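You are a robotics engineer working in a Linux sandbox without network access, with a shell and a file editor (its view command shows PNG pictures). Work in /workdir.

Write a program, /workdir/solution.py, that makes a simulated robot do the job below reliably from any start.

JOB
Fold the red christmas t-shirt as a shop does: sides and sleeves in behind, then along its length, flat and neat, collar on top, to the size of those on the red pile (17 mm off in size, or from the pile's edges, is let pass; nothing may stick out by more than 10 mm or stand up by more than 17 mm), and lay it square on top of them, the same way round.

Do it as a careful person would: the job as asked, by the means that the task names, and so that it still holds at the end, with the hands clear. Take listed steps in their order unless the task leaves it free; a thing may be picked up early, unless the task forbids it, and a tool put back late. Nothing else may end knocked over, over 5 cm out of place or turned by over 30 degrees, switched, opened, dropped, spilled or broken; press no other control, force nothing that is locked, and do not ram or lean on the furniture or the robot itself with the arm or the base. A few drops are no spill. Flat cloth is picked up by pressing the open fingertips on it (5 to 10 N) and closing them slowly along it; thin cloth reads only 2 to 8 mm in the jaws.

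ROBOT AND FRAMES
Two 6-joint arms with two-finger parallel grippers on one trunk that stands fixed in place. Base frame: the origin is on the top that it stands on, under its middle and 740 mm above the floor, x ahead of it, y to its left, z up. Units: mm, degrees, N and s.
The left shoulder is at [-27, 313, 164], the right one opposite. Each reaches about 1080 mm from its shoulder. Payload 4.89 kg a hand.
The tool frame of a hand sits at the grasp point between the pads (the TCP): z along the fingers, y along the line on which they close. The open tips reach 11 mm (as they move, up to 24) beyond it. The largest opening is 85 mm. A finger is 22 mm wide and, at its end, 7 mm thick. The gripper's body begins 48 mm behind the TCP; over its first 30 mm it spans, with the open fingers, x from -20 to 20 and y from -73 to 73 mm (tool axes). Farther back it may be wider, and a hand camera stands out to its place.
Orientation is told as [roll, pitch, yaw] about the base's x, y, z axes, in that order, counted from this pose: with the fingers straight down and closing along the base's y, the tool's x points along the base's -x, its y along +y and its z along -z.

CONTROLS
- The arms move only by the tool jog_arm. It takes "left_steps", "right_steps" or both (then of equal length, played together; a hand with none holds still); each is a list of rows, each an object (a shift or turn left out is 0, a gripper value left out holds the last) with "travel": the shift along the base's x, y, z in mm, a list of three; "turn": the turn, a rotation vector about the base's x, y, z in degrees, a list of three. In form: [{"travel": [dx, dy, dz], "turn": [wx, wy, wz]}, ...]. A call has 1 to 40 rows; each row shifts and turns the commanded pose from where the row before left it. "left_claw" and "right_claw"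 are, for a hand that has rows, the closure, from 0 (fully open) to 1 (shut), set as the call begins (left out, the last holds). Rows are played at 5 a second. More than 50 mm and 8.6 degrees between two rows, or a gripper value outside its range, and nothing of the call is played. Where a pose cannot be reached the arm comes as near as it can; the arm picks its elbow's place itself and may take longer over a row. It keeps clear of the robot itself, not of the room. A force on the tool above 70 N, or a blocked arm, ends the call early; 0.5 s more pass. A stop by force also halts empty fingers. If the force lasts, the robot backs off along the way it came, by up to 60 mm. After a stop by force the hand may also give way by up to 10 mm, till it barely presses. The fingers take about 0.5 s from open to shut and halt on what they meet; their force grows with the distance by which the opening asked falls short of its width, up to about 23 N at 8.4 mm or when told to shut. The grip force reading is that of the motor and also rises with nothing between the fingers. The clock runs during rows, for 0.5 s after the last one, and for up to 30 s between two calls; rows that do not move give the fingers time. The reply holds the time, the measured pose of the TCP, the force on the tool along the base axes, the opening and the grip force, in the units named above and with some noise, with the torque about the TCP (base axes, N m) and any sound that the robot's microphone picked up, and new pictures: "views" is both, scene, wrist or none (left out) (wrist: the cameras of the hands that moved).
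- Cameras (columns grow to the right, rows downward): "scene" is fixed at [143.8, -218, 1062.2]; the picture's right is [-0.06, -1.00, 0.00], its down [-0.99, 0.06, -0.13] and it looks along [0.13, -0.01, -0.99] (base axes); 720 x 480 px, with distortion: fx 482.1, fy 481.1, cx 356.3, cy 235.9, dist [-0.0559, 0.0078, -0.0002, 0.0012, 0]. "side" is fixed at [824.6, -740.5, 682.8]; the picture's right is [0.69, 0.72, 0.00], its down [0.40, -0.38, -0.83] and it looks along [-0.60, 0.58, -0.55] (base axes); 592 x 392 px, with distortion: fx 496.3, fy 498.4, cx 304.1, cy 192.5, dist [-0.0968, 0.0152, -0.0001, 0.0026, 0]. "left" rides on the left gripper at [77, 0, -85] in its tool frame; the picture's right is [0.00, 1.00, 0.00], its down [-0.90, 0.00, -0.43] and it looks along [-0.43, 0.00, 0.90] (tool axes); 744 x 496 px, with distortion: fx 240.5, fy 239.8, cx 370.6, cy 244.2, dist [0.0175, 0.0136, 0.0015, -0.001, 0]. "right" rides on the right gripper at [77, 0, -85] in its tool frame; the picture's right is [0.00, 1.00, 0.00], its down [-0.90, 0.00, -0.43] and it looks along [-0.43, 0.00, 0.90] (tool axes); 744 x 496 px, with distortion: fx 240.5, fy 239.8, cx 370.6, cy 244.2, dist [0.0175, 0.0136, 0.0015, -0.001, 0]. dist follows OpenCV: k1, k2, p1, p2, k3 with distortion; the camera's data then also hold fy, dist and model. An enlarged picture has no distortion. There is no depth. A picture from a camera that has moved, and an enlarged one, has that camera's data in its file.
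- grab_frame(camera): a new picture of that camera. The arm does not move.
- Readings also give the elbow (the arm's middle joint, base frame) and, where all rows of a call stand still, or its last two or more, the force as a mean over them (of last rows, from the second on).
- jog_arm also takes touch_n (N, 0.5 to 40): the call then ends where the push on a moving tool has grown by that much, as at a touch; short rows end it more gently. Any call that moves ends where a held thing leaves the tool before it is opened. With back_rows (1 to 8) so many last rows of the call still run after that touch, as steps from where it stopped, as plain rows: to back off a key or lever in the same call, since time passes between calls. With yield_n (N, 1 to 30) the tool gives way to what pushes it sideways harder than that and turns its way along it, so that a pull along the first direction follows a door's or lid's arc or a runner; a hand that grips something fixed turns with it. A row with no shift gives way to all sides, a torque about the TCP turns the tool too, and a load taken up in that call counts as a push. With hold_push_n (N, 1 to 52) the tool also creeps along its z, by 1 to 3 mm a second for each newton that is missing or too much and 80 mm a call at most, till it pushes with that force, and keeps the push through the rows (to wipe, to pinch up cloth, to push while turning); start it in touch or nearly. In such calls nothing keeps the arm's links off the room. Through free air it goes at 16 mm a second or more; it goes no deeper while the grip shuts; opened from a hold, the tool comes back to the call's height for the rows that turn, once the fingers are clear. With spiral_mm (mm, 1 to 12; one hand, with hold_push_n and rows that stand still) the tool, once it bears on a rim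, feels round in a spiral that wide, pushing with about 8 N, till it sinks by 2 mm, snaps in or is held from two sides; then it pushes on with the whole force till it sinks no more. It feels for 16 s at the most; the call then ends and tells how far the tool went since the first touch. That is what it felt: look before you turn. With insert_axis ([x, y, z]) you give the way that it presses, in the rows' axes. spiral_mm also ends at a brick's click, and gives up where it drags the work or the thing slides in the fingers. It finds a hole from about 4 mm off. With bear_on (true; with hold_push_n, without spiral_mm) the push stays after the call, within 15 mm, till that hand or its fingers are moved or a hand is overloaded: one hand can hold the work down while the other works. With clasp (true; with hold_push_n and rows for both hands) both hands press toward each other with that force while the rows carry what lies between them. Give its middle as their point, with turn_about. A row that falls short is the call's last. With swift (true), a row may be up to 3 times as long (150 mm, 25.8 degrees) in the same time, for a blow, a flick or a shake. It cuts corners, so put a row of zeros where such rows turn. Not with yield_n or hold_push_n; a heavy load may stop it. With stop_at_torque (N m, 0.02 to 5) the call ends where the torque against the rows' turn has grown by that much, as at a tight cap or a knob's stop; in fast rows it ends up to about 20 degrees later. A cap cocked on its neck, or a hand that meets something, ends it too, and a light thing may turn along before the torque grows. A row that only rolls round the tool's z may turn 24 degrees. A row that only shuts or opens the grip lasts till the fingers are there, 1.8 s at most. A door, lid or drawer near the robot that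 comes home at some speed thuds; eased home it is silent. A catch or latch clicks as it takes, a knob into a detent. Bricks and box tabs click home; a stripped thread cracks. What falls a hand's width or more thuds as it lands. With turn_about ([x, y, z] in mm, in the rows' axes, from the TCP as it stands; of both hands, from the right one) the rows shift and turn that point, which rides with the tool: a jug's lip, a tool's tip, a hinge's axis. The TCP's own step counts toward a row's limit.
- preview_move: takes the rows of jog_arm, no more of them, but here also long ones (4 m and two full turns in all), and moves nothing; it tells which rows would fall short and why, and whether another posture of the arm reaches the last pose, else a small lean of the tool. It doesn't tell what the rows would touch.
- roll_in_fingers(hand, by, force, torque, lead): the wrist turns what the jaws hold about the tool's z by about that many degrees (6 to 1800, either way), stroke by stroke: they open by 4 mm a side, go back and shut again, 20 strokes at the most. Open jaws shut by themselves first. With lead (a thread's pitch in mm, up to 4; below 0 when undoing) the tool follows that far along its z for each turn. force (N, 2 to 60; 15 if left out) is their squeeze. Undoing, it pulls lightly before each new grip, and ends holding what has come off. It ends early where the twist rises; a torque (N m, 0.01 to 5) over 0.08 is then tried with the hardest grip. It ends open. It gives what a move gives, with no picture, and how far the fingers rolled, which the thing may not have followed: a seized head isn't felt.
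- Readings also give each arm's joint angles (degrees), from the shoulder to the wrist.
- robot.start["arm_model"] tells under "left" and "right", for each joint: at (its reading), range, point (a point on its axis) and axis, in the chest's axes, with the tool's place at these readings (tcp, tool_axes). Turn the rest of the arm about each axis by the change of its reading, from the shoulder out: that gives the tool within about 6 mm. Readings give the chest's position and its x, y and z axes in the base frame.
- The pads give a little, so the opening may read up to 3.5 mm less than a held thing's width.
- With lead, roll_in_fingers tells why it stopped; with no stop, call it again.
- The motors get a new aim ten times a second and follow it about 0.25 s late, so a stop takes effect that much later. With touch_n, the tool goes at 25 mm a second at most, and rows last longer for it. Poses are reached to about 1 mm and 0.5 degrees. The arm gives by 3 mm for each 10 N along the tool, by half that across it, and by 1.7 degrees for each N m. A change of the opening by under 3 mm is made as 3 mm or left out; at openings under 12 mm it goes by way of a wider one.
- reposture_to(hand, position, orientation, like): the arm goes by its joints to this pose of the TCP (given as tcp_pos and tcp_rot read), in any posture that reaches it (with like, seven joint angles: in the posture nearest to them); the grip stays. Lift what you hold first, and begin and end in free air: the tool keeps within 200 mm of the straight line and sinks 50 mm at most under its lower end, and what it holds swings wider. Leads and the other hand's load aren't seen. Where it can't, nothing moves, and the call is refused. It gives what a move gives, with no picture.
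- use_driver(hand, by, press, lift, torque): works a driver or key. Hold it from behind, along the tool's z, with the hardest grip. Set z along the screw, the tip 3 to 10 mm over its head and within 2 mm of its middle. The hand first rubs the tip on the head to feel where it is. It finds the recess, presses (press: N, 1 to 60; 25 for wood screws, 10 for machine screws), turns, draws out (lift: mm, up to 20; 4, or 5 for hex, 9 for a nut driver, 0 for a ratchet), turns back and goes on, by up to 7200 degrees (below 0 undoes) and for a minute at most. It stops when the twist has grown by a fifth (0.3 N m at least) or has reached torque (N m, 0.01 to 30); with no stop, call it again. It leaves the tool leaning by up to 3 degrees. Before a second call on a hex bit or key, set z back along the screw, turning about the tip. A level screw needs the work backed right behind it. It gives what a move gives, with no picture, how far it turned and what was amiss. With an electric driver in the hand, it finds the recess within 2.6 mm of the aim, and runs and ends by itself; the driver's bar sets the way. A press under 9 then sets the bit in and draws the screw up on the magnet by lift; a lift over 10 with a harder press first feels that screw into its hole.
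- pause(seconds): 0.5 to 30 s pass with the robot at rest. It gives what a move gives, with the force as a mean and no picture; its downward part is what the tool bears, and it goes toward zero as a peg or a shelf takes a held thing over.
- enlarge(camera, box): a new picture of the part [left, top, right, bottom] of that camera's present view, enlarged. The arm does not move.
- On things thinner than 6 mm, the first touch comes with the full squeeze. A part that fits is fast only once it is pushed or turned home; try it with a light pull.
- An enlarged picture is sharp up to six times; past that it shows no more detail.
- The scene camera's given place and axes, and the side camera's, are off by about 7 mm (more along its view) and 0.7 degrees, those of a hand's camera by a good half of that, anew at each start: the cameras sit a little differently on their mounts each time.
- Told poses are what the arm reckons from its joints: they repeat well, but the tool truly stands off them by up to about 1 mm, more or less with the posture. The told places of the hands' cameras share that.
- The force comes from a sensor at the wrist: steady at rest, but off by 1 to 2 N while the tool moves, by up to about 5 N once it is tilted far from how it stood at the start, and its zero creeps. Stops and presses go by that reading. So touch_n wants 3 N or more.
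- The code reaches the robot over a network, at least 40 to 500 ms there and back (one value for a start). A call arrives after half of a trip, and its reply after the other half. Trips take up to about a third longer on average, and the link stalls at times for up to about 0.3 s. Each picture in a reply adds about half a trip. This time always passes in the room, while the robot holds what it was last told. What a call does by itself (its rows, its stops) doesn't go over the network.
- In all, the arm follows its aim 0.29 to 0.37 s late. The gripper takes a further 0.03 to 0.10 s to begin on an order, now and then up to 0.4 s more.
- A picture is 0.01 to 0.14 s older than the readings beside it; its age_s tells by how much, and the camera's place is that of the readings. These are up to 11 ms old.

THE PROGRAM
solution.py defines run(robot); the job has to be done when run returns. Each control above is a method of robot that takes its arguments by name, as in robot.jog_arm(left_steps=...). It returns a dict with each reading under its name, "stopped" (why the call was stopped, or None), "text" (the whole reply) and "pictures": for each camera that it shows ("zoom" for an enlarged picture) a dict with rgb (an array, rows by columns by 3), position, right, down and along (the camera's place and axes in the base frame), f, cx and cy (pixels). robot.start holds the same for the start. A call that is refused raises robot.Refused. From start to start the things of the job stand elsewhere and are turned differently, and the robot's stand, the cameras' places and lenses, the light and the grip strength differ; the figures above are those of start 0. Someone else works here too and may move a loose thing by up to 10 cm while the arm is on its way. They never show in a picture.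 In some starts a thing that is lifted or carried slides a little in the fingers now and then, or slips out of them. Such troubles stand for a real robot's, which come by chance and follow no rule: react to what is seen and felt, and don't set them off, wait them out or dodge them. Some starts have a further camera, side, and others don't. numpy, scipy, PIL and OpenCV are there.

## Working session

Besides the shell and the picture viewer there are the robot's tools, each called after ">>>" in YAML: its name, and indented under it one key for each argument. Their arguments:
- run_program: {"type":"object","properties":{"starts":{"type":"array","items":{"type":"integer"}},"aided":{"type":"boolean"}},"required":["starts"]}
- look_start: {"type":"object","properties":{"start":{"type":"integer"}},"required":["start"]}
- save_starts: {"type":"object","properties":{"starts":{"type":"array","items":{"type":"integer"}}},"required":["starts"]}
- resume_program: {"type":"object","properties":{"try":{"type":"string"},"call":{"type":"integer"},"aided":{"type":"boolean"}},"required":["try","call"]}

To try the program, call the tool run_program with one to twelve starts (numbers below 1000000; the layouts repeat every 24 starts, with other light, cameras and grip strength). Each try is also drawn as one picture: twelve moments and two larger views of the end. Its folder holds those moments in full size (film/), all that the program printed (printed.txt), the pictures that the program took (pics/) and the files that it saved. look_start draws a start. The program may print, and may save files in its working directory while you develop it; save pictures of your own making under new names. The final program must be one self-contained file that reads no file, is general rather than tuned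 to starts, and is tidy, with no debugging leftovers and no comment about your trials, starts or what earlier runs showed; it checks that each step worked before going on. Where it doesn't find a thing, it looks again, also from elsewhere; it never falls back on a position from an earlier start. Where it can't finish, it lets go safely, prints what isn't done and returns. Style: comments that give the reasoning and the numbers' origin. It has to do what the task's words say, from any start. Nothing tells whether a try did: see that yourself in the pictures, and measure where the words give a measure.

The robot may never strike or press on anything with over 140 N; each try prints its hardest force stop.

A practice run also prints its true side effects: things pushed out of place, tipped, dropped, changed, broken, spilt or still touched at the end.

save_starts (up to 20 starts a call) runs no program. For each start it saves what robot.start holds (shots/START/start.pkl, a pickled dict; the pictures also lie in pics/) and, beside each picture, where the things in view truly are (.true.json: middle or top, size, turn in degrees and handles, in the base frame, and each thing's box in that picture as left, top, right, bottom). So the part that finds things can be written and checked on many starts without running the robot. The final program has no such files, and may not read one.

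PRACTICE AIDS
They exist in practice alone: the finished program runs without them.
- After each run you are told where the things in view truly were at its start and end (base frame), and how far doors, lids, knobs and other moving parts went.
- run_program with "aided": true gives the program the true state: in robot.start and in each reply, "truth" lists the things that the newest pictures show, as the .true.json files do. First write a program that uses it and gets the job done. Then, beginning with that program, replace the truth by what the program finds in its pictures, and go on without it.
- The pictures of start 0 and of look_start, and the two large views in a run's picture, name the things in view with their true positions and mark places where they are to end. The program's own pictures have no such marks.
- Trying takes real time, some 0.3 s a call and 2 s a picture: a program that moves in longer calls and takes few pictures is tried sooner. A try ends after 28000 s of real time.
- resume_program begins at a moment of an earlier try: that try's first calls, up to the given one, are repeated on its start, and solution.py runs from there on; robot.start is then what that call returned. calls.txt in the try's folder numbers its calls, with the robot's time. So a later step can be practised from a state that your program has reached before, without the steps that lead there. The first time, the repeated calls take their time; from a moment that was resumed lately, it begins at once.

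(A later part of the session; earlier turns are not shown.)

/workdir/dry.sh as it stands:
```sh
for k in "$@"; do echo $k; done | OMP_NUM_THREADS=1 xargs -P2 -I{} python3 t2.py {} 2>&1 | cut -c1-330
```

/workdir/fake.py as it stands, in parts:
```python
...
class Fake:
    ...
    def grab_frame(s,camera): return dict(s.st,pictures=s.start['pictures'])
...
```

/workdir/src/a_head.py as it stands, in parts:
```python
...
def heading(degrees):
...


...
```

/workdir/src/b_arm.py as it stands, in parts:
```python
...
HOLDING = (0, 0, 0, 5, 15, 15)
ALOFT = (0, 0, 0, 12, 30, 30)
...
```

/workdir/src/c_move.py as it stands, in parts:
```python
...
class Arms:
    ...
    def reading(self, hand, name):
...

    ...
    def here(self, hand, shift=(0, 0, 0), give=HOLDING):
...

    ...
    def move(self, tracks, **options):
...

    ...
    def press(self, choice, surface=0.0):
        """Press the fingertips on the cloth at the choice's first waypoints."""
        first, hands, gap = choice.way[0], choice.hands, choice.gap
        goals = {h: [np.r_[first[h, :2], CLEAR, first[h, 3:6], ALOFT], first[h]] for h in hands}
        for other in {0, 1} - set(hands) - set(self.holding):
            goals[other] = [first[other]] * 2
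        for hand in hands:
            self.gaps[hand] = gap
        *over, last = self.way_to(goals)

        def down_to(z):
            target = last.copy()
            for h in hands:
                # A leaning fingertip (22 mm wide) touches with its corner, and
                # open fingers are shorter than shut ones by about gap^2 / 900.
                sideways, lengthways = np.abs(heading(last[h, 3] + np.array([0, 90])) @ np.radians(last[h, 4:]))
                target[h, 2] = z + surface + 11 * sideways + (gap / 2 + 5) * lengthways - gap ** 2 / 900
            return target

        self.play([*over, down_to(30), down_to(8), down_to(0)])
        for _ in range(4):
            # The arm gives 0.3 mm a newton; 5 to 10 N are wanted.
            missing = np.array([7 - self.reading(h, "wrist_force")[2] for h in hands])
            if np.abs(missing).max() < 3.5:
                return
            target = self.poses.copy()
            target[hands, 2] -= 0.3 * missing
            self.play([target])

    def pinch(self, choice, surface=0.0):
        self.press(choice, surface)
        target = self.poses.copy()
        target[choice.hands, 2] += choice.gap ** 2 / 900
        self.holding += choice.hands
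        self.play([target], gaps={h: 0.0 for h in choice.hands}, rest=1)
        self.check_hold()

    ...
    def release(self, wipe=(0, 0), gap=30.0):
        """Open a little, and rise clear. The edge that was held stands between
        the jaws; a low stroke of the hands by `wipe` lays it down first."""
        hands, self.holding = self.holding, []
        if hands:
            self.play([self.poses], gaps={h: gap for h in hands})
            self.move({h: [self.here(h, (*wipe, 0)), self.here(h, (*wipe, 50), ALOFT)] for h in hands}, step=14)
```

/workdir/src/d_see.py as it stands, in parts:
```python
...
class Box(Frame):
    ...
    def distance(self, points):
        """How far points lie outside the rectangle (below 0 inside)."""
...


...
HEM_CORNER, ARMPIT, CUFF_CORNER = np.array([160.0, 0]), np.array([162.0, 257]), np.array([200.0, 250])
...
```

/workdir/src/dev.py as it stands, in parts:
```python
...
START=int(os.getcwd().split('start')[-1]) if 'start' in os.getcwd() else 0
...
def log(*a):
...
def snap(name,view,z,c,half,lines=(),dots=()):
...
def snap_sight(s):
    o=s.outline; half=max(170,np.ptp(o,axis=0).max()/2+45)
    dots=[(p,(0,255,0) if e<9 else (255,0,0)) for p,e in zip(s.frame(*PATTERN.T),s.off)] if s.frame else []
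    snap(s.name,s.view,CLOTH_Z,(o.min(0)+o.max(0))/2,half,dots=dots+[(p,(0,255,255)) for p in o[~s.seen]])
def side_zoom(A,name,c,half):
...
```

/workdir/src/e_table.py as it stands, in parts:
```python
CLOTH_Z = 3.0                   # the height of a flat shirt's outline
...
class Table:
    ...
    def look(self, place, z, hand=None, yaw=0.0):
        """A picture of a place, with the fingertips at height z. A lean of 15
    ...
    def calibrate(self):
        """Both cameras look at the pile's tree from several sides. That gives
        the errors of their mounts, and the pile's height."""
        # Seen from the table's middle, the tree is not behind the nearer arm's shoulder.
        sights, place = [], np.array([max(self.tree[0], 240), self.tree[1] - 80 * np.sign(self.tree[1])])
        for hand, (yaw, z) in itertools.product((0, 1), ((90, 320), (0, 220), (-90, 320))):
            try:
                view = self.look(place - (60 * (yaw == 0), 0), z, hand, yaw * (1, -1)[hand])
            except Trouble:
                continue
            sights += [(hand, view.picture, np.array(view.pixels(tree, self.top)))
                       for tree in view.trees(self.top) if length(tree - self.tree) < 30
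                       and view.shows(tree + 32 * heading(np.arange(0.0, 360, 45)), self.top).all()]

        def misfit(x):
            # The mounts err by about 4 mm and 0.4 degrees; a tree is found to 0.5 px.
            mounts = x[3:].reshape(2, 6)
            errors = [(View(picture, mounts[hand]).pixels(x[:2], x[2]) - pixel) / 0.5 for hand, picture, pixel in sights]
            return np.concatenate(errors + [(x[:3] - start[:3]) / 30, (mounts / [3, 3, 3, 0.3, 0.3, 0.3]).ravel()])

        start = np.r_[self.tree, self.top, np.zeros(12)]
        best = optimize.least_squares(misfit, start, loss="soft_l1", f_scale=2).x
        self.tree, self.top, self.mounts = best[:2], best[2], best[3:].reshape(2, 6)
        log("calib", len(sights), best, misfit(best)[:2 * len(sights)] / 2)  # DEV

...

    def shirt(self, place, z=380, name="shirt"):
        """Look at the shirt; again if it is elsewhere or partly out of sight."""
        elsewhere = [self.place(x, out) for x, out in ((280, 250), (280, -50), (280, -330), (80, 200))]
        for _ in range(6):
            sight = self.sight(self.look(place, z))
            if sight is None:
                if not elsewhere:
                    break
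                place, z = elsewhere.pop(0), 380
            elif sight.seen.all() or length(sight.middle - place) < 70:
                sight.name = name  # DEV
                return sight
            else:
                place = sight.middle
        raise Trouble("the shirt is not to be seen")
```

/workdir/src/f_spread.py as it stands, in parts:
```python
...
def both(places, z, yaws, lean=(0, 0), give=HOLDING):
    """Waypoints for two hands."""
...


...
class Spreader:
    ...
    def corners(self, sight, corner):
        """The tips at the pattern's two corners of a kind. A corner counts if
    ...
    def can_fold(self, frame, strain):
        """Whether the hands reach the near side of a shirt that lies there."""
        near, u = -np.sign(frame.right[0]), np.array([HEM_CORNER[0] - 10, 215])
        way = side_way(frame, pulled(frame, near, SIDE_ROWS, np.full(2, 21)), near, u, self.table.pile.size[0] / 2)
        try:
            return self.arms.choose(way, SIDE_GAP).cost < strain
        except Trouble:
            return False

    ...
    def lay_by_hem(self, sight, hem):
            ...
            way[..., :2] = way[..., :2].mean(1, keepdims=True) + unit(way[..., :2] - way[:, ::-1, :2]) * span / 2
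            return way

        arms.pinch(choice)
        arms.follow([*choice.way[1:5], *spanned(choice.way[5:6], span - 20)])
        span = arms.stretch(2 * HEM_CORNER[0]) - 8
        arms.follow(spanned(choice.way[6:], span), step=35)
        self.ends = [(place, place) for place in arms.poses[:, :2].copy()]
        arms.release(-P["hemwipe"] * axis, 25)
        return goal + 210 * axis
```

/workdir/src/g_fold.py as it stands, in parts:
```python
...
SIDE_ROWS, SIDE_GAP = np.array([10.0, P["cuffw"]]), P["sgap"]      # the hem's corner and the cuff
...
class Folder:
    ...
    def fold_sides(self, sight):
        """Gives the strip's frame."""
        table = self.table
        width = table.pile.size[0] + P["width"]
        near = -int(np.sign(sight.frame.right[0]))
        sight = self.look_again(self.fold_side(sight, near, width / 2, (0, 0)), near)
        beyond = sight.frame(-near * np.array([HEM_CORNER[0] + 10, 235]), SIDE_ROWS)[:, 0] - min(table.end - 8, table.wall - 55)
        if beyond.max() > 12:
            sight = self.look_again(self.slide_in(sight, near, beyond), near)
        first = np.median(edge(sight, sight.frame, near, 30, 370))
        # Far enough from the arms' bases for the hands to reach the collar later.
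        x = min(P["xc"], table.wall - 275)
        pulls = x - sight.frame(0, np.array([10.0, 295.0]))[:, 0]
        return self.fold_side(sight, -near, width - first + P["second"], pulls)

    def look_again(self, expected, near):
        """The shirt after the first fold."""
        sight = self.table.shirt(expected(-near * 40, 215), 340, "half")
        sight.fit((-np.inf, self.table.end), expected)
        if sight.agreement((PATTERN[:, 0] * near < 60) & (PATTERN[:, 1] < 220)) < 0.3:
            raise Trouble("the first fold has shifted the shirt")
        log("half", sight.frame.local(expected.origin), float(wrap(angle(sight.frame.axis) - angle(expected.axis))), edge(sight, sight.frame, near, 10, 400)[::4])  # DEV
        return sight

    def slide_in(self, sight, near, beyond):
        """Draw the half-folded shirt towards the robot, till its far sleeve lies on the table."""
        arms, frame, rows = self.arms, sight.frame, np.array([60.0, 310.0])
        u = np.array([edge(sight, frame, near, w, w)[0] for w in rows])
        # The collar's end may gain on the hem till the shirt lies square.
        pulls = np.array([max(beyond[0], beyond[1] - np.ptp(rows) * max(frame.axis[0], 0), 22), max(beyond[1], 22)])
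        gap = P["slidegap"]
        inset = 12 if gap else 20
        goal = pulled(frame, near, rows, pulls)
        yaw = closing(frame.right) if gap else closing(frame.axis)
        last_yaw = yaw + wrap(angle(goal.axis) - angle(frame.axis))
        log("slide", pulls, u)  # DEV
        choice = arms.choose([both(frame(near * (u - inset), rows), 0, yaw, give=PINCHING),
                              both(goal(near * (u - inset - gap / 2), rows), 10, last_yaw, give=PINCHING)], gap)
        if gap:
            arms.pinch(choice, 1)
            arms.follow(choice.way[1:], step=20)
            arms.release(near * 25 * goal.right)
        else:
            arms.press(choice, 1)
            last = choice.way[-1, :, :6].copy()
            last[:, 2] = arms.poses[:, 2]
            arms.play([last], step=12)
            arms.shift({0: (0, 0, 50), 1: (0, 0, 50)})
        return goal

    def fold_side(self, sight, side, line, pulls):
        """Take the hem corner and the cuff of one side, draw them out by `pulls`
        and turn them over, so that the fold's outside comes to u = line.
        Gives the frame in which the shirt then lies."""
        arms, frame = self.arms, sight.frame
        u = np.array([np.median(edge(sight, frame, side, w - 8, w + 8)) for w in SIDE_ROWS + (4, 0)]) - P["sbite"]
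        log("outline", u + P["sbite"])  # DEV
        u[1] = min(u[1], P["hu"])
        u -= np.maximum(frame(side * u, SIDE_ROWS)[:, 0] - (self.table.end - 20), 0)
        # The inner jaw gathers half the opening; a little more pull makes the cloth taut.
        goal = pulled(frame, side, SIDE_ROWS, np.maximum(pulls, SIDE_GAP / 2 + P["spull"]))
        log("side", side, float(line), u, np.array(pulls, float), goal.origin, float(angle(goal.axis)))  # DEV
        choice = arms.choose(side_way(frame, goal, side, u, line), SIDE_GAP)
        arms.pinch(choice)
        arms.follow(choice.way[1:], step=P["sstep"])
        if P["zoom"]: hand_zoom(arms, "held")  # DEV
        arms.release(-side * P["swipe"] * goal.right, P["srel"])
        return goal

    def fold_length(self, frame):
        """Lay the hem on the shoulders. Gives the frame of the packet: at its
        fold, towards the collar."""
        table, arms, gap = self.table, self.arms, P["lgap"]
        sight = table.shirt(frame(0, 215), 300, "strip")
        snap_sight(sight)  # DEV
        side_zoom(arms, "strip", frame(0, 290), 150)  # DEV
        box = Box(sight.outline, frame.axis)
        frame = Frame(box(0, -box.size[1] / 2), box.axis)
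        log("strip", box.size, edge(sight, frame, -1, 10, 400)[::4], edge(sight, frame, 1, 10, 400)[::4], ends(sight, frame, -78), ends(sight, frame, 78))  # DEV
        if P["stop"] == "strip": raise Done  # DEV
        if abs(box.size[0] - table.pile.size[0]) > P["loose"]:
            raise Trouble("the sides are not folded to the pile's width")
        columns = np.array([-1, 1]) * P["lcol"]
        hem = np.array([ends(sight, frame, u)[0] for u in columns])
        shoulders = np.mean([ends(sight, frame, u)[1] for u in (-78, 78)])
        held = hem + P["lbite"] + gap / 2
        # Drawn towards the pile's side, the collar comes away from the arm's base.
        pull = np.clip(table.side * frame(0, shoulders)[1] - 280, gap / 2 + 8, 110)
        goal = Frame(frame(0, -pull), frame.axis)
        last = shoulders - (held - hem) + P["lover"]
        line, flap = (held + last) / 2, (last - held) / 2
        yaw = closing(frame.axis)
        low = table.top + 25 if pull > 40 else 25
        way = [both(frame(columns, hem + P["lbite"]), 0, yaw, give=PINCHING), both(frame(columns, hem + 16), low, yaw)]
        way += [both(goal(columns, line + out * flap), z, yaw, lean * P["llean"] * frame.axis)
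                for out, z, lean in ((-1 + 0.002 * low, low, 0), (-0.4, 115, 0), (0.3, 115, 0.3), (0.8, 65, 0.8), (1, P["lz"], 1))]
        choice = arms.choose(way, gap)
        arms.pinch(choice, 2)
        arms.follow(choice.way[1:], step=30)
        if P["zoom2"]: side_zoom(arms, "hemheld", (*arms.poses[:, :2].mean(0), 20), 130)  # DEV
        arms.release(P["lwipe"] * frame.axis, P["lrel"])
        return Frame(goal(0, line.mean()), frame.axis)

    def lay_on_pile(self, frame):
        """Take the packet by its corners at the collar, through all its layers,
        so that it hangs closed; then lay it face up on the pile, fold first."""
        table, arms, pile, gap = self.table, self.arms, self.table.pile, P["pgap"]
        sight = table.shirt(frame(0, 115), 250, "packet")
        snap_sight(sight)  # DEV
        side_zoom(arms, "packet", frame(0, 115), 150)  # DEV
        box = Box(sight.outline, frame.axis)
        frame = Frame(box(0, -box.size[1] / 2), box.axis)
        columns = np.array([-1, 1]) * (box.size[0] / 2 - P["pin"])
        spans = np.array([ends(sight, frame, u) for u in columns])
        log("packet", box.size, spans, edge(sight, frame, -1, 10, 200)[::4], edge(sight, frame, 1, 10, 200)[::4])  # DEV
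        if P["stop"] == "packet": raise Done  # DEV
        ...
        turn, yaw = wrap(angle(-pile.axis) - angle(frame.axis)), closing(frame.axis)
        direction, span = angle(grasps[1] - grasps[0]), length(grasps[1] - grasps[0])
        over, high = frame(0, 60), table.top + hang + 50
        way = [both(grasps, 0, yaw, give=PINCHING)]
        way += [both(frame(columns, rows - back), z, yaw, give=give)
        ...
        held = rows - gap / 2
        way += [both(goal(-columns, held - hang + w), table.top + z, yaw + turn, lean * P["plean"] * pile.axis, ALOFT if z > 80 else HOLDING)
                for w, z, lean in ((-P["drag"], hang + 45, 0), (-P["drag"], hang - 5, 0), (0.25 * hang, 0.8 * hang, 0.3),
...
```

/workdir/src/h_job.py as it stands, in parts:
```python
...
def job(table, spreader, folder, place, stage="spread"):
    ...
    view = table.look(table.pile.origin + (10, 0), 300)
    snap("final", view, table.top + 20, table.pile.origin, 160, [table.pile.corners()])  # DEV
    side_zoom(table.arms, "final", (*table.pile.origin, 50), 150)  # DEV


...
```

```bash
cd /workdir; cp -r src src_018; python3 - <<'E'
import re
def sub(f,a,b,n=1):
    s=open(f).read(); assert s.count(a)>=1,(f,a); open(f,'w').write(s.replace(a,b) if n==0 else s.replace(a,b,n))
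# ---- pressing and pinching
sub('src/c_move.py','''            missing = np.array([7 - self.reading(h, "wrist_force")[2] for h in hands])
            if np.abs(missing).max() < 3.5:''','''            missing = np.array([7.5 - self.reading(h, "wrist_force")[2] for h in hands])
            if np.abs(missing).max() < 2.5:''')
sub('src/c_move.py','''        target[choice.hands, 2] += choice.gap ** 2 / 900
''','''        for h in choice.hands:
            # Closing, the fingers grow longer, and the lower of two leaning ones rises.
            lengthways = abs(heading(target[h, 3] + 90) @ np.radians(target[h, 4:]))
            target[h, 2] += choice.gap ** 2 / 900 - choice.gap / 2 * lengthways
''')
sub('src/c_move.py','''            self.move({h: [self.here(h, (*wipe, 0)), self.here(h, (*wipe, 50), ALOFT)] for h in hands}, step=14)''',
'''            wipes = np.broadcast_to(wipe, (2, 2))
            self.move({h: [self.here(h, (*wipes[h], 0)), self.here(h, (*wipes[h], 50), ALOFT)] for h in hands}, step=14)''')
# ---- hem wipe
sub('src/f_spread.py','''        arms.release(-P["hemwipe"] * axis, 25)
''','''        # The leading finger's corner is 22 mm from the hand's middle, and must not touch the pile.
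        strokes = np.arange(0, P["hemwipe"] + 1, 5.0)
        free = table.pile.distance(arms.poses[:, None, :2] - np.outer(strokes, axis)) > 32
        arms.release(-np.outer(np.max(strokes * free.cumprod(1), axis=1), axis), 25)
''')
sub('src/f_spread.py','np.array([HEM_CORNER[0] - 10, 215])','np.array([HEM_CORNER[0] - 10, P["hu"]])')
sub('src/f_spread.py','np.full(2, 21)','np.array([P["g0"], P["g1"]])')
# ---- calibration with a stereo base
sub('src/e_table.py','''        for hand, (yaw, z) in itertools.product((0, 1), ((90, 320), (0, 220), (-90, 320))):
            try:
                view = self.look(place - (60 * (yaw == 0), 0), z, hand, yaw * (1, -1)[hand])''',
'''        stations = ((90, 320, (0, 0)), (0, 220, (-60, -100)), (0, 220, (-60, 100)), (-90, 320, (0, 0)))
        for hand, (yaw, z, shift) in itertools.product((0, 1), stations):
            try:
                view = self.look(place + shift, z, hand, yaw * (1, -1)[hand])''')
sub('src/e_table.py','''    def shirt(self, place, z=380, name="shirt"):''','''    def shirt(self, place, z=380, edge_z=CLOTH_Z, name="shirt"):''')
sub('src/e_table.py','sight = self.sight(self.look(place, z))','sight = self.sight(self.look(place, z), edge_z)')
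sub('src/e_table.py','sight.name = name  # DEV','sight.name, sight.z = name, edge_z  # DEV')
sub('src/dev.py','snap(s.name,s.view,CLOTH_Z,','snap(s.name,s.view,s.z,')
# ---- folding
g='src/g_fold.py'
sub(g,'width = table.pile.size[0] + P["width"]','width = table.pile.size[0] + P["width"]')
sub(g,'''        sight = self.look_again(self.fold_side(sight, near, width / 2, (0, 0)), near)
        beyond = sight.frame(-near * np.array([HEM_CORNER[0] + 10, 235]), SIDE_ROWS)[:, 0] - min(table.end - 8, table.wall - 55)
        if beyond.max() > 12:
            sight = self.look_again(self.slide_in(sight, near, beyond), near)
''','''        rolling = P["roll"] * (self.overhang(sight.frame, near).max() > 20)
        sight = self.look_again(self.fold_side(sight, near, width / 2 - rolling, (0, 0)), near)
        beyond = self.overhang(sight.frame, near)
        if beyond.max() > 8:
            sight = self.look_again(self.slide_in(sight, near, beyond), near)
''')
sub(g,'x = min(P["xc"], table.wall - 275)','x = min(P["xc"], table.end - 105, table.wall - 255)')
sub(g,'''    def look_again(self''','''    def overhang(self, frame, near):
        """How far the places to hold on the far side lie too far out."""
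        far = frame(-near * (np.array([HEM_CORNER[0] - 10, P["hu"]]) + 22), SIDE_ROWS)
        return far[:, 0] - min(self.table.end - 8, self.table.wall - 55)

    def look_again(self''')
sub(g,'340, "half")','340, name="half")')
sub(g,'np.array([60.0, 310.0])','np.array([60.0, P["sliderow"]])')
sub(g,'''        pulls = np.array([max(beyond[0], beyond[1] - np.ptp(rows) * max(frame.axis[0], 0), 22), max(beyond[1], 22)])
''','''        pulls = np.array([max(beyond[0], beyond[1] - np.ptp(SIDE_ROWS) * max(frame.axis[0], 0), 10), max(beyond[1], 10)])
        pulls = np.interp(rows, SIDE_ROWS, pulls + P["slidemore"])
''')
sub(g,'np.maximum(pulls, SIDE_GAP / 2 + P["spull"])','np.maximum(pulls, (P["g0"], P["g1"]))')
sub(g,'table.shirt(frame(0, 215), 300, "strip")','table.shirt(frame(0, 215), 300, 6.0, "strip")')
sub(g,'table.shirt(frame(0, 115), 250, "packet")','table.shirt(frame(0, 115), 250, 14.0, "packet")')
sub(g,'- 280, gap / 2 + 8, 110)','- 280, gap / 2 + 8, 130)')
sub(g,'''        way += [both(goal(columns, line + out * flap), z, yaw, lean * P["llean"] * frame.axis)
                for out, z, lean in ((-1 + 0.002 * low, low, 0), (-0.4, 115, 0), (0.3, 115, 0.3), (0.8, 65, 0.8), (1, P["lz"], 1))]''',
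'''        way += [both(goal(columns + np.array([-1, 1]) * P["lspread"] / 2, line + out * flap), z, yaw)
                for out, z in ((-1 + 0.002 * low, low), (-0.4, 115), (0.3, 115), (0.8, 65), (1, P["lz"]))]''')
sub(g,'''        way += [both(goal(-columns, held - hang + w), table.top + z, yaw + turn, lean * P["plean"] * pile.axis, ALOFT if z > 80 else HOLDING)''',
'''        way += [both(goal(-columns - np.array([-1, 1]) * P["pspread"] / 2, held - hang + w), table.top + z, yaw + turn, lean * P["plean"] * pile.axis, ALOFT if z > 80 else HOLDING)''')
sub('src/h_job.py','''    snap("final", view, table.top + 20, table.pile.origin, 160, [table.pile.corners()])  # DEV''',
'''    snap("final", view, table.top + 18, table.pile.origin, 160, [table.pile.corners(2)])  # DEV
    log("TRUTH", str(table.arms.robot.grab_frame(camera="scene").get("truth")))  # DEV''')
E
cat > src/par.py <<'E'
P=dict(lays=9,attempts=2,tmax=330,tbite=7,tgap=32,tilt=100,lean=25,hemwipe=45,zoom=0,zoom2=0,stop='',loose=45,
 cuffw=362.,hu=178,sgap=30.,sbite=11,g0=11,g1=8,sspread=6,back0=-5,back1=-5,sup=75,slean=0,sz=9,sstep=25,swipe=35,srel=30,width=2,second=0,xc=345,slidegap=0,sliderow=232.,slidemore=5,roll=6,
 lgap=34.,lbite=12,lcol=68.,lover=-7,lz=20,lwipe=50,lrel=30,lspread=5,
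 pgap=54,pin=16,pbite=18,drag=10,over=12,endz=12,pwipe=55,plean=0,prel=30,pspread=5)
VARS={2:dict(sliderow=310.),19:dict(sliderow=310.),6:dict(slidegap=30),13:dict(sliderow=310.)}
P.update(VARS.get(START,{}))
RESUME={}
E
sh build.sh; sh dry.sh 0 1 2 4 6 9 13 20 23 7
```

```text
EXC 'scene_tcp_rot'
0 t 199.8 real 23.9 23.6 ['31.6 [01] ', '1.53 [1]', '0.0 [0]', '58.1 [01]', '11.7 [10]', '32.2 [01] ', '31.9 [01] ', '0.66 [01]', '0.5 [01]', '1.96 [01]', '42.0 [01]'] layouts [270.5, 58.7] [270.5, 58.7] [0.21, -0.98]
 3/0
   follow/mv 191.7 | [32,259,54,-64,24,-31] F[0,0,0] 3/0 | [100,119,54,116,-4,-27] F[0,0,0] 3/0
   lay_on_pile/release 192.6 | [32,259,54,-64,24,-31] F[0,0,0] 30.0/0 | [100,119,54,116,-4,-27] F[0,0,0] 30.0/0
   release/mv 195.1 | [-17,235,104,-64,13,-30] F[0,0,0] 30.0/0 | [51,94,104,117,13,-23] F[0,0,0] 30.0/0
   <module>/look 199.8 | [261,211,300,0,19,-2] F[0,0,0] 85.0/0 | [382,-462,260,100,8,4] F[0,0,0] 30.0/0
snap 11 final top None
EXC Traceback (most recent call last):
  File "<string>", line 1501, in run
  File "<string>", line 1479, in run
  File "<string>", line 1467, in job
  File "/workdir/t2.py", line 15, in grab
    p=dict(R.start['pictures'][camera]); T=Rotation.from_euler('xyz',R.st[camera+'_tcp_rot'],degrees=True).as_matrix()*[-1,1,-1]
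                                                                     ~~~~^^^^^^^^^^^^^^^^^^^
KeyError: 'scene_tcp_rot'

real 23.9 23.6

EXC 'scene_tcp_rot'
1 t 220.2 real 30.3 30.1 ['96.6 [01] ', '42.8 [01] ', '25.6 [10] ', '2.2 [1]', '0.0 [0]', '49.6 [01]', '13.9 [10]', '104.2 [01] ', '12.6 [01]', '10.3 [10]', '26.9 [10] ', '27.2 [10] ', '2.5 [01] ', '0.5 [01]', '1.75 [01]', '16.6 [01]'] layouts [270.5, 25.9] [300.5, 25.9] [0.21, -0.98]
] 3/0
   follow/mv 212.9 | [100,227,54,-66,26,-18] F[0,0,0] 3/0 | [163,85,54,114,-1,-10] F[0,0,0] 3/0
   lay_on_pile/release 213.8 | [100,227,54,-66,26,-18] F[0,0,0] 30.0/0 | [163,85,54,114,-1,-10] F[0,0,0] 30.0/0
   release/mv 216.1 | [49,205,104,-66,30,-22] F[0,0,0] 30.0/0 | [113,63,104,114,-2,-12] F[0,0,0] 30.0/0
   <module>/look 220.2 | [309,184,300,0,15,0] F[0,0,0] 85.0/0 | [382,-462,260,100,6,4] F[0,0,0] 30.0/0
snap 12 final top None
EXC Traceback (most recent call last):
  File "<string>", line 1501, in run
  File "<string>", line 1479, in run
  File "<string>", line 1467, in job
  File "/workdir/t2.py", line 15, in grab
    p=dict(R.start['pictures'][camera]); T=Rotation.from_euler('xyz',R.st[camera+'_tcp_rot'],degrees=True).as_matrix()*[-1,1,-1]
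                                                                     ~~~~^^^^^^^^^^^^^^^^^^^
KeyError: 'scene_tcp_rot'

real 30.3 30.1

EXC 'scene_tcp_rot'
2 t 193.8 real 22.9 22.6 ['37.7 [01] ', '31.1 [10] ', '7.6 [1]', '0.0 [0]', '58.8 [01]', '12.7 [10]', '39.3 [01] ', '39.2 [01] ', '10.1 [01]', '0.5 [01]', '1.93 [01]', '5.9 [01]'] layouts [270.5, 47] [285.5, 47] [0.21, -0.98]
 F[0,0,0] 3/0
   follow/mv 186.3 | [201,258,54,86,18,-8] F[0,0,0] 3/0 | [191,102,54,86,-1,-1] F[0,0,0] 3/0
   lay_on_pile/release 187.2 | [201,258,54,86,18,-8] F[0,0,0] 30.0/0 | [191,102,54,86,-1,-1] F[0,0,0] 30.0/0
   release/mv 189.7 | [146,261,104,86,30,-17] F[0,0,0] 30.0/0 | [136,106,104,86,-1,-1] F[0,0,0] 30.0/0
   <module>/look 193.8 | [379,175,300,0,15,0] F[0,0,0] 85.0/0 | [389,-462,260,86,5,2] F[0,0,0] 30.0/0
snap 11 final top None
EXC Traceback (most recent call last):
  File "<string>", line 1501, in run
  File "<string>", line 1479, in run
  File "<string>", line 1467, in job
  File "/workdir/t2.py", line 15, in grab
    p=dict(R.start['pictures'][camera]); T=Rotation.from_euler('xyz',R.st[camera+'_tcp_rot'],degrees=True).as_matrix()*[-1,1,-1]
                                                                     ~~~~^^^^^^^^^^^^^^^^^^^
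KeyError: 'scene_tcp_rot'

real 22.9 22.6

can_fold [(881, -11), (48350, -95), (790, -11), (47690, -95), (45283, -100), (47632, -95), (1211, -17), (804, -11), (761, -9), (1243, -15), (804, -11), (762, -9)]
   0 [[132, -359, 0, 77, 33, 51], [84, -9, 0, -68, 17, -15]] -9 Lfinger-baseR
   1 [[128, -360, 14, 76, 46, 48], [80, -10, 14, -67, 26, -12]] -9 Lfinger-baseR
   2 [[141, -365, 14, 81, 48, 41], [88, -10, 14, -74, 21, -7]] -5 Lfinger-baseR
   3 [[175, -357, 50, 101, 38, 32], [109, -5, 34, -77, 8, 1]] 14 Lwrist1-Rwrist1
   4 [[217, -348, 67, 103, 30, 12], [134, 1, 44, -77, 1, 11]] 14 Lwrist2-Rwrist1
   5 [[263, -337, 40, 103, 22, 7], [164, 8, 29, -77, -1, 9]] 15 Lwrist2-Rwrist1
   6 [[283, -332, 9, 103, 19, 5], [176, 10, 9, -77, 0, 8]] 14 Lwrist2-Rwrist1
can_fold [(427, -3), (46326, -97), (44268, -99), (46232, -97), (350, -4), (46189, -98), (624, -7), (357, -3), (357, -3), (627, -7), (359, -4), (358, -4)]
   0 [[99, -9, 0, 101, 9, -12], [147, -359, 0, -98, 30, 37]] -4 Rfinger-baseR
   1 [[95, -10, 14, 101, 9, -8], [143, -360, 14, -92, 46, 37]] -1 Rfinger-baseR
   2 [[103, -10, 14, 102, 8, -6], [156, -365, 14, -85, 46, 32]] 4 Rfinger-baseR
   3 [[124, -5, 34, 103, 5, -4], [190, -357, 50, -78, 28, 19]] 15 Lroll
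   4 [[149, 1, 44, 103, 4, -3], [232, -348, 67, -77, 18, 12]] 20 Rupper-wall
   5 [[179, 8, 29, 103, 3, -2], [278, -337, 40, -77, 12, 8]] 28 Lroll
   6 [[191, 10, 9, 103, 3, -2], [298, -332, 9, -77, 10, 6]] 31 Lroll
can_fold [(247, 2), (248, 2), (161, 2), (161, 2), (161, 2), (161, 2), (372, 3), (200, 2), (200, 3), (378, 4), (201, 2), (200, 3)]
   0 [[114, -9, 0, -76, 3, -6], [162, -359, 0, 92, 22, 32]] 2 Rfinger-baseR
   1 [[110, -10, 14, -77, 3, -5], [158, -360, 14, 97, 37, 32]] 5 Rfinger-baseR
   2 [[118, -10, 14, -77, 3, -4], [171, -365, 14, 101, 35, 28]] 11 Rfinger-baseR
   3 [[139, -5, 34, -77, 2, -3], [205, -357, 50, 103, 22, 17]] 28 Rupper-wall
   4 [[164, 1, 44, -77, 1, -2], [247, -348, 67, 103, 14, 11]] 14 Rupper-wall
   5 [[194, 8, 29, -77, 1, -2], [293, -337, 40, 103, 9, 7]] 60 Lshoulder-wall
   6 [[206, 10, 9, -77, 1, -2], [313, -332, 9, 103, 8, 6]] 62 Lshoulder-wall
EXC 'scene_tcp_rot'
4 t 220.2 real 34.0 33.7 ['57.9 [01] ', '35.1 [10] ', '22.3 [10] ', '1.82 [1]', '0.01 [0]', '66.8 [01]', '20.2 [10]', '14.3 [01]', '13.0 [10]', '22.9 [10] ', '23.2 [10] ', '5.6 [01]', '0.5 [01]', '3.9 [01]', '14.7 [01] '] layouts [228.5, 32.6] [303.5, 32.6] [0.21, -0.98]
,0] 3/0
   follow/mv 210.9 | [192,296,54,-118,17,-19] F[0,0,0] 3/0 | [121,158,54,63,3,-6] F[0,0,0] 3/0
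   lay_on_pile/release 211.8 | [192,296,54,-118,17,-19] F[0,0,0] 30.0/0 | [121,158,54,63,3,-6] F[0,0,0] 30.0/0
   release/mv 214.3 | [144,322,104,-118,22,-37] F[0,0,0] 30.0/0 | [72,184,104,63,7,-16] F[0,0,0] 30.0/0
   <module>/look 220.2 | [332,195,300,0,15,0] F[0,0,0] 85.0/0 | [395,-462,260,63,11,4] F[0,0,0] 30.0/0
snap 12 final top None
EXC Traceback (most recent call last):
  File "<string>", line 1501, in run
  File "<string>", line 1479, in run
  File "<string>", line 1467, in job
  File "/workdir/t2.py", line 15, in grab
    p=dict(R.start['pictures'][camera]); T=Rotation.from_euler('xyz',R.st[camera+'_tcp_rot'],degrees=True).as_matrix()*[-1,1,-1]
                                                                     ~~~~^^^^^^^^^^^^^^^^^^^
KeyError: 'scene_tcp_rot'

real 34.0 33.7

lay_by_hem [(1748, -14), (1679, -13)]
   0 [[405, -92, 0, -75, -4, -23], [405, 202, 0, 90, 40, -28]] -13 Lwrist1-Rwrist2
   1 [[355, -82, 150, -87, 109, 26], [355, 192, 150, 79, -81, -35]] 5 Lupper-Rwrist3
   2 [[372, -111, 400, -64, 34, 21], [253, 136, 400, 115, -60, -42]] 39 Rshoulder-wall
   3 [[447, -137, 450, -29, 17, 19], [206, -7, 450, 151, -25, -5]] 24 Rupper-wall
   4 [[488, -215, 450, 2, 7, 21], [214, -226, 450, 181, 14, 25]] 20 Lfar
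   5 [[519, -337, 440, 12, -1, 41], [232, -400, 440, 188, 21, 49]] 14 Rupper-wall
   6 [[519, -337, 395, 12, 0, 40], [232, -400, 395, 189, 26, 45]] 20 Rroll
   7 [[492, -215, 340, 12, -1, 33], [205, -278, 340, 192, 16, 41]] 19 Rupper-wall
   8 [[456, -49, 190, 12, -3, 22], [169, -112, 190, 192, 4, 26]] 56 Rupper-wall
   9 [[430, 69, 50, 12, -2, 13], [143, 5, 50, 192, -1, 14]] 46 Rshoulder-wall
   10 [[419, 117, 8, 12, -2, 7], [132, 54, 8, 192, -1, 8]] 44 Rshoulder-wall
EXC 'scene_tcp_rot'
6 t 203.4 real 20.6 20.3 ['16.1 [01] ', '0.16 [1]', '0.0 [0]', '9.2 [10]', '16.3 [01] ', '16.2 [01] ', '0.53 [01]', '0.45 [01]', '2.8 [01]', '13.3 [01]'] layouts [270.5, 110] [270.5, 110] [0.21, -0.98]
,0] 3/0
   follow/mv 192.1 | [239,441,54,-89,14,-19] F[0,0,0] 3/0 | [242,285,54,91,23,-9] F[0,0,0] 3/0
   lay_on_pile/release 193.0 | [239,441,54,-89,14,-19] F[0,0,0] 30.0/0 | [242,285,54,91,23,-9] F[0,0,0] 30.0/0
   release/mv 195.5 | [184,440,104,-89,47,-38] F[0,0,0] 30.0/0 | [187,284,104,92,41,-31] F[0,0,0] 30.0/0
   <module>/look 203.4 | [423,364,300,0,15,0] F[0,0,0] 85.0/0 | [380,-462,260,92,0,0] F[0,0,0] 30.0/0
snap 11 final top None
EXC Traceback (most recent call last):
  File "<string>", line 1501, in run
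  File "<string>", line 1479, in run
  File "<string>", line 1467, in job
  File "/workdir/t2.py", line 15, in grab
    p=dict(R.start['pictures'][camera]); T=Rotation.from_euler('xyz',R.st[camera+'_tcp_rot'],degrees=True).as_matrix()*[-1,1,-1]
                                                                     ~~~~^^^^^^^^^^^^^^^^^^^
KeyError: 'scene_tcp_rot'

real 20.6 20.3

EXC 'scene_tcp_rot'
9 t 196.6 real 20.3 20.2 ['8.7 [10] ', '0.98 [0]', '0.0 [1]', '55.0 [01]', '7.5 [10]', '9.1 [10] ', '9.0 [10] ', '0.51 [10] ', '2.6 [10]', '2.4 [01]', '144.9 [10]'] layouts [316.5, -106.7] [316.5, -106.7] [0.18, 0.98]
 3/0
   follow/mv 189.5 | [202,-148,54,-90,-3,13] F[0,0,0] 3/0 | [203,-306,54,90,16,25] F[0,0,0] 3/0
   lay_on_pile/release 190.4 | [202,-148,54,-90,-3,13] F[0,0,0] 30.0/0 | [203,-306,54,90,16,25] F[0,0,0] 30.0/0
   release/mv 192.7 | [257,-148,104,-90,-3,13] F[0,0,0] 30.0/0 | [258,-306,104,90,16,25] F[0,0,0] 30.0/0
   <module>/look 196.6 | [386,462,260,-90,1,0] F[0,0,0] 30.0/0 | [268,-221,300,0,19,1] F[0,0,0] 85.0/0
snap 11 final top None
EXC Traceback (most recent call last):
  File "<string>", line 1501, in run
  File "<string>", line 1479, in run
  File "<string>", line 1467, in job
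  File "/workdir/t2.py", line 15, in grab
    p=dict(R.start['pictures'][camera]); T=Rotation.from_euler('xyz',R.st[camera+'_tcp_rot'],degrees=True).as_matrix()*[-1,1,-1]
                                                                     ~~~~^^^^^^^^^^^^^^^^^^^
KeyError: 'scene_tcp_rot'

real 20.3 20.2

EXC 'scene_tcp_rot'
20 t 181.6 real 17.2 17.0 ['13.3 [10] ', '0.05 [0]', '0.0 [1]', '50.5 [01]', '8.0 [10]', '13.7 [10] ', '13.8 [10] ', '0.49 [10]', '1.84 [01]', '23.4 [10]'] layouts [330, -70.7] [330, -70.7] [0.17, 0.98]
0,0,0] 3/0
   follow/mv 174.5 | [302,-127,54,110,6,4] F[0,0,0] 3/0 | [356,-274,54,110,10,5] F[0,0,0] 3/0
   lay_on_pile/release 175.4 | [302,-127,54,110,6,4] F[0,0,0] 30.0/0 | [356,-274,54,110,10,5] F[0,0,0] 30.0/0
   release/mv 177.7 | [354,-108,104,110,6,4] F[0,0,0] 30.0/0 | [408,-255,104,110,10,5] F[0,0,0] 30.0/0
   <module>/look 181.6 | [380,462,260,100,0,0] F[0,0,0] 30.0/0 | [379,-224,300,0,15,0] F[0,0,0] 85.0/0
snap 10 final top None
EXC Traceback (most recent call last):
  File "<string>", line 1501, in run
  File "<string>", line 1479, in run
  File "<string>", line 1467, in job
  File "/workdir/t2.py", line 15, in grab
    p=dict(R.start['pictures'][camera]); T=Rotation.from_euler('xyz',R.st[camera+'_tcp_rot'],degrees=True).as_matrix()*[-1,1,-1]
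                                                                     ~~~~^^^^^^^^^^^^^^^^^^^
KeyError: 'scene_tcp_rot'

real 17.2 17.0

can_fold [(278, -1), (279, -1), (538, -4), (279, -1), (279, -1), (537, -4), (46543, -104), (273, -2), (46542, -104), (273, -2), (46612, -100), (373, -2)]
   0 [[156, 364, 0, 95, 29, -34], [118, 13, 0, 79, 2, 3]] -2 Lfinger-baseL
   1 [[152, 365, 14, 89, 46, -34], [114, 14, 14, 79, 2, 3]] 1 Lfinger-baseL
   2 [[164, 370, 14, 84, 46, -30], [123, 13, 14, 79, 1, 2]] 7 Lfinger-baseL
   3 [[198, 363, 50, 79, 28, -18], [143, 9, 34, 79, 1, 1]] 32 Lfinger-baseL
   4 [[240, 355, 67, 79, 18, -11], [169, 4, 44, 79, 1, 1]] 31 Lupper-wall
   5 [[287, 346, 40, 79, 12, -7], [199, -2, 29, 79, 1, 1]] 60 Rshoulder-wall
   6 [[307, 342, 9, 79, 10, -5], [211, -4, 9, 79, 1, 1]] 62 Rshoulder-wall
can_fold [(206, 2), (245, 0), (481, 0), (207, 2), (245, 0), (476, 0), (200, 1), (200, 1), (200, 1), (200, 1)]
   0 [[158, 360, 0, -87, 25, -36], [132, 8, 0, -99, 0, 0]] 1 Lfinger-baseL
   1 [[154, 361, 14, -93, 43, -36], [128, 9, 14, -99, 0, 0]] 4 Lfinger-baseL
   2 [[166, 367, 14, -97, 42, -32], [136, 9, 14, -99, 0, 0]] 10 Lfinger-baseL
   3 [[201, 361, 50, -99, 25, -19], [157, 5, 34, -99, 0, 0]] 27 Rroll
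   4 [[243, 354, 67, -99, 16, -12], [183, 1, 44, -99, 0, 0]] 24 Lupper-wall
   5 [[290, 346, 40, -99, 11, -8], [213, -4, 29, -99, 0, 0]] 41 Rroll
   6 [[311, 343, 9, -99, 9, -7], [226, -6, 9, -99, 0, 0]] 44 Rroll
can_fold [(296, 0), (277, -1), (534, -4), (294, 0), (278, -1), (532, -4), (46546, -104), (272, -2), (46545, -104), (272, -2), (46550, -100), (371, -2)]
   0 [[156, 364, 0, 95, 29, -34], [118, 13, 0, 79, 2, 3]] -2 Lfinger-baseL
   1 [[152, 365, 14, 89, 46, -34], [114, 14, 14, 79, 2, 2]] 1 Lfinger-baseL
   2 [[164, 370, 14, 83, 46, -30], [123, 13, 14, 79, 1, 2]] 7 Lfinger-baseL
   3 [[199, 363, 50, 79, 28, -17], [143, 9, 34, 79, 1, 1]] 32 Lfinger-baseL
   4 [[240, 355, 67, 79, 18, -11], [169, 4, 44, 79, 1, 1]] 32 Lupper-wall
   5 [[287, 346, 40, 79, 12, -6], [199, -2, 29, 79, 1, 1]] 60 Rshoulder-wall
   6 [[307, 342, 9, 79, 10, -4], [211, -4, 9, 79, 1, 1]] 62 Rshoulder-wall
Trouble: the shirt does not come to lie flat
13 t 267.2 real 46.4 45.9 ['154.3 [01]', '86.3 [10]', '0.48 [0]', '0.01 [1]', '94.2 [01]', '18.1 [10]', '18.1 [01]', '19.0 [10]', '85.1 [10]', '16.9 [01]', '21.0 [10]', '85.1 [10]', '16.9 [01]', '21.0 [10]', '85.1 [10]', '16.9 [01]', '21.0 [10]', '85.1 [10]', '16.9 [01]', '21.0 [10]', '85.1 [10]', '16.9 [01]', '21.0 [10]', '85.1
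EXC 'scene_tcp_rot'
23 t 183.0 real 18.3 18.1 ['20.9 [10] ', '0.46 [0]', '0.0 [1]', '80.2 [01]', '18.2 [10]', '20.9 [10] ', '21.0 [10] ', '0.48 [10]', '0.7 [01]', '13.1 [01]'] layouts [330, 33.1] [330, 33.1] [0.17, 0.98]
[0,0,0] 3/0
   follow/mv 175.1 | [304,-215,54,71,-16,8] F[0,0,0] 3/0 | [355,-68,54,71,17,-3] F[0,0,0] 3/0
   lay_on_pile/release 176.0 | [304,-215,54,71,-16,8] F[0,0,0] 30.0/0 | [355,-68,54,71,17,-3] F[0,0,0] 30.0/0
   release/mv 178.3 | [356,-233,104,71,-16,8] F[0,0,0] 30.0/0 | [407,-85,104,71,17,-3] F[0,0,0] 30.0/0
   <module>/look 183.0 | [386,462,260,70,0,0] F[0,0,0] 30.0/0 | [379,-119,300,0,15,0] F[0,0,0] 85.0/0
snap 10 final top None
EXC Traceback (most recent call last):
  File "<string>", line 1501, in run
  File "<string>", line 1479, in run
  File "<string>", line 1467, in job
  File "/workdir/t2.py", line 15, in grab
    p=dict(R.start['pictures'][camera]); T=Rotation.from_euler('xyz',R.st[camera+'_tcp_rot'],degrees=True).as_matrix()*[-1,1,-1]
                                                                     ~~~~^^^^^^^^^^^^^^^^^^^
KeyError: 'scene_tcp_rot'

real 18.3 18.1

can_fold [(314, -1), (42952, -99), (223, -1), (44210, -98), (224, -1), (42658, -99), (418, -1), (229, -1), (229, 0), (418, 0), (230, -1), (229, -1)]
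   0 [[126, -49, 0, -78, 0, 0], [174, -399, 0, -75, 37, 5]] -1 Rfinger-baseR
   1 [[122, -50, 14, -78, 0, 0], [170, -400, 14, -76, 52, 9]] 3 Rfinger-baseR
   2 [[130, -49, 14, -77, 0, 0], [183, -405, 14, -76, 46, 8]] 12 Rfinger-baseR
   3 [[151, -45, 34, -77, 0, 0], [217, -397, 50, -77, 28, 5]] 37 Rknuckles-Rshoulder
   4 [[176, -39, 44, -77, 0, 0], [259, -387, 67, -77, 18, 3]] 40 Relbow-wall
   5 [[206, -32, 29, -77, 1, 0], [305, -377, 40, -77, 12, 2]] 58 Lshoulder-wall
   6 [[218, -29, 9, -77, 1, 0], [325, -372, 9, -77, 10, 2]] 60 Lshoulder-wall
can_fold [(46252, -101), (58551, -105), (48263, -98), (57510, -103), (45440, -100), (57875, -103), (438, -1), (251, -2), (247, -2), (439, -1), (247, -2), (248, -1)]
   0 [[173, -399, 0, -76, 39, 7], [126, -49, 0, 102, -3, -3]] -2 Lfinger-baseR
   1 [[169, -399, 14, -77, 51, 13], [122, -50, 14, 102, -6, -4]] 2 Lfinger-baseR
   2 [[182, -404, 14, -77, 46, 12], [130, -49, 14, 103, -7, -4]] 11 Lfinger-baseR
   3 [[216, -397, 50, -77, 30, 8], [151, -44, 34, 103, -9, -2]] 14 Lwrist2-Rwrist1
   4 [[257, -387, 67, -77, 21, 6], [176, -39, 44, 103, -10, -1]] 14 Lwrist2-Rwrist1
   5 [[304, -377, 40, -77, 15, 5], [205, -32, 29, 103, -12, -1]] 14 Lwrist2-Rwrist1
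   6 [[324, -372, 9, -77, 13, 3], [218, -29, 9, 103, -12, -1]] 14 Lupper-Rwrist3
lay_by_hem [(6821, -48)]
   0 [[129, -49, 0, -168, 3, 1], [415, 14, 0, -141, 40, 0]] 18 Rroll
   1 [[150, -96, 150, -167, 22, 24], [416, -37, 150, -135, 33, -41]] 69 Lshoulder-wall
   2 [[231, -267, 400, -122, -80, 71], [377, -37, 400, -200, 51, -72]] -14 Lbody-Rupper
   3 [[396, -343, 450, -60, 40, 28], [258, -109, 450, -106, 3, 47]] -48 Lfar
   4 [[502, -369, 450, -6, -30, 90], [231, -343, 450, -6, 29, 11]] 49 Rupper-wall
   5 [[548, -454, 440, 12, -30, 78], [263, -518, 440, 12, 19, 21]] 33 Relbow-wall
   6 [[548, -454, 395, 12, -26, 70], [263, -518, 395, 12, 21, 20]] 29 Relbow-wall
   7 [[521, -332, 340, 11, -15, 58], [236, -396, 340, 12, 36, 16]] 59 Relbow-wall
   8 [[485, -166, 190, 12, -3, 26], [200, -230, 190, 12, 29, 32]] 16 Lwrist1-Rwrist3
   9 [[459, -48, 50, 12, -2, 13], [174, -112, 50, 12, 3, 15]] 64 Rshoulder-wall
   10 [[448, 1, 8, 12, -2, 7], [163, -64, 8, 12, -1, 8]] 55 Rcamera-post
EXC 'scene_tcp_rot'
7 t 215.2 real 30.8 30.8 ['74.4 [01] ', '30.7 [01] ', '0.04 [1]', '0.0 [0]', '71.7 [01]', '17.2 [10]', '17.1 [01]', '13.3 [10]', '32.2 [01] ', '32.0 [01] ', '5.3 [01] ', '0.5 [01]', '1.76 [01]', '6.4 [10] '] layouts [270.5, -7.1] [300.5, -7.1] [0.21, -0.98]
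] F[0,0,0] 3/0
   follow/mv 206.9 | [124,110,54,65,-11,3] F[0,0,0] 3/0 | [190,251,54,65,16,-4] F[0,0,0] 3/0
   lay_on_pile/release 207.8 | [124,110,54,65,-11,3] F[0,0,0] 30.0/0 | [190,251,54,65,16,-4] F[0,0,0] 30.0/0
   release/mv 210.3 | [74,133,104,65,-16,1] F[0,0,0] 30.0/0 | [140,275,104,65,20,-5] F[0,0,0] 30.0/0
   <module>/look 215.2 | [333,152,300,0,15,-1] F[0,0,0] 85.0/0 | [388,-461,260,66,3,0] F[0,0,0] 30.0/0
snap 12 final top None
EXC Traceback (most recent call last):
  File "<string>", line 1501, in run
  File "<string>", line 1479, in run
  File "<string>", line 1467, in job
  File "/workdir/t2.py", line 15, in grab
    p=dict(R.start['pictures'][camera]); T=Rotation.from_euler('xyz',R.st[camera+'_tcp_rot'],degrees=True).as_matrix()*[-1,1,-1]
                                                                     ~~~~^^^^^^^^^^^^^^^^^^^
KeyError: 'scene_tcp_rot'

real 30.8 30.8
```

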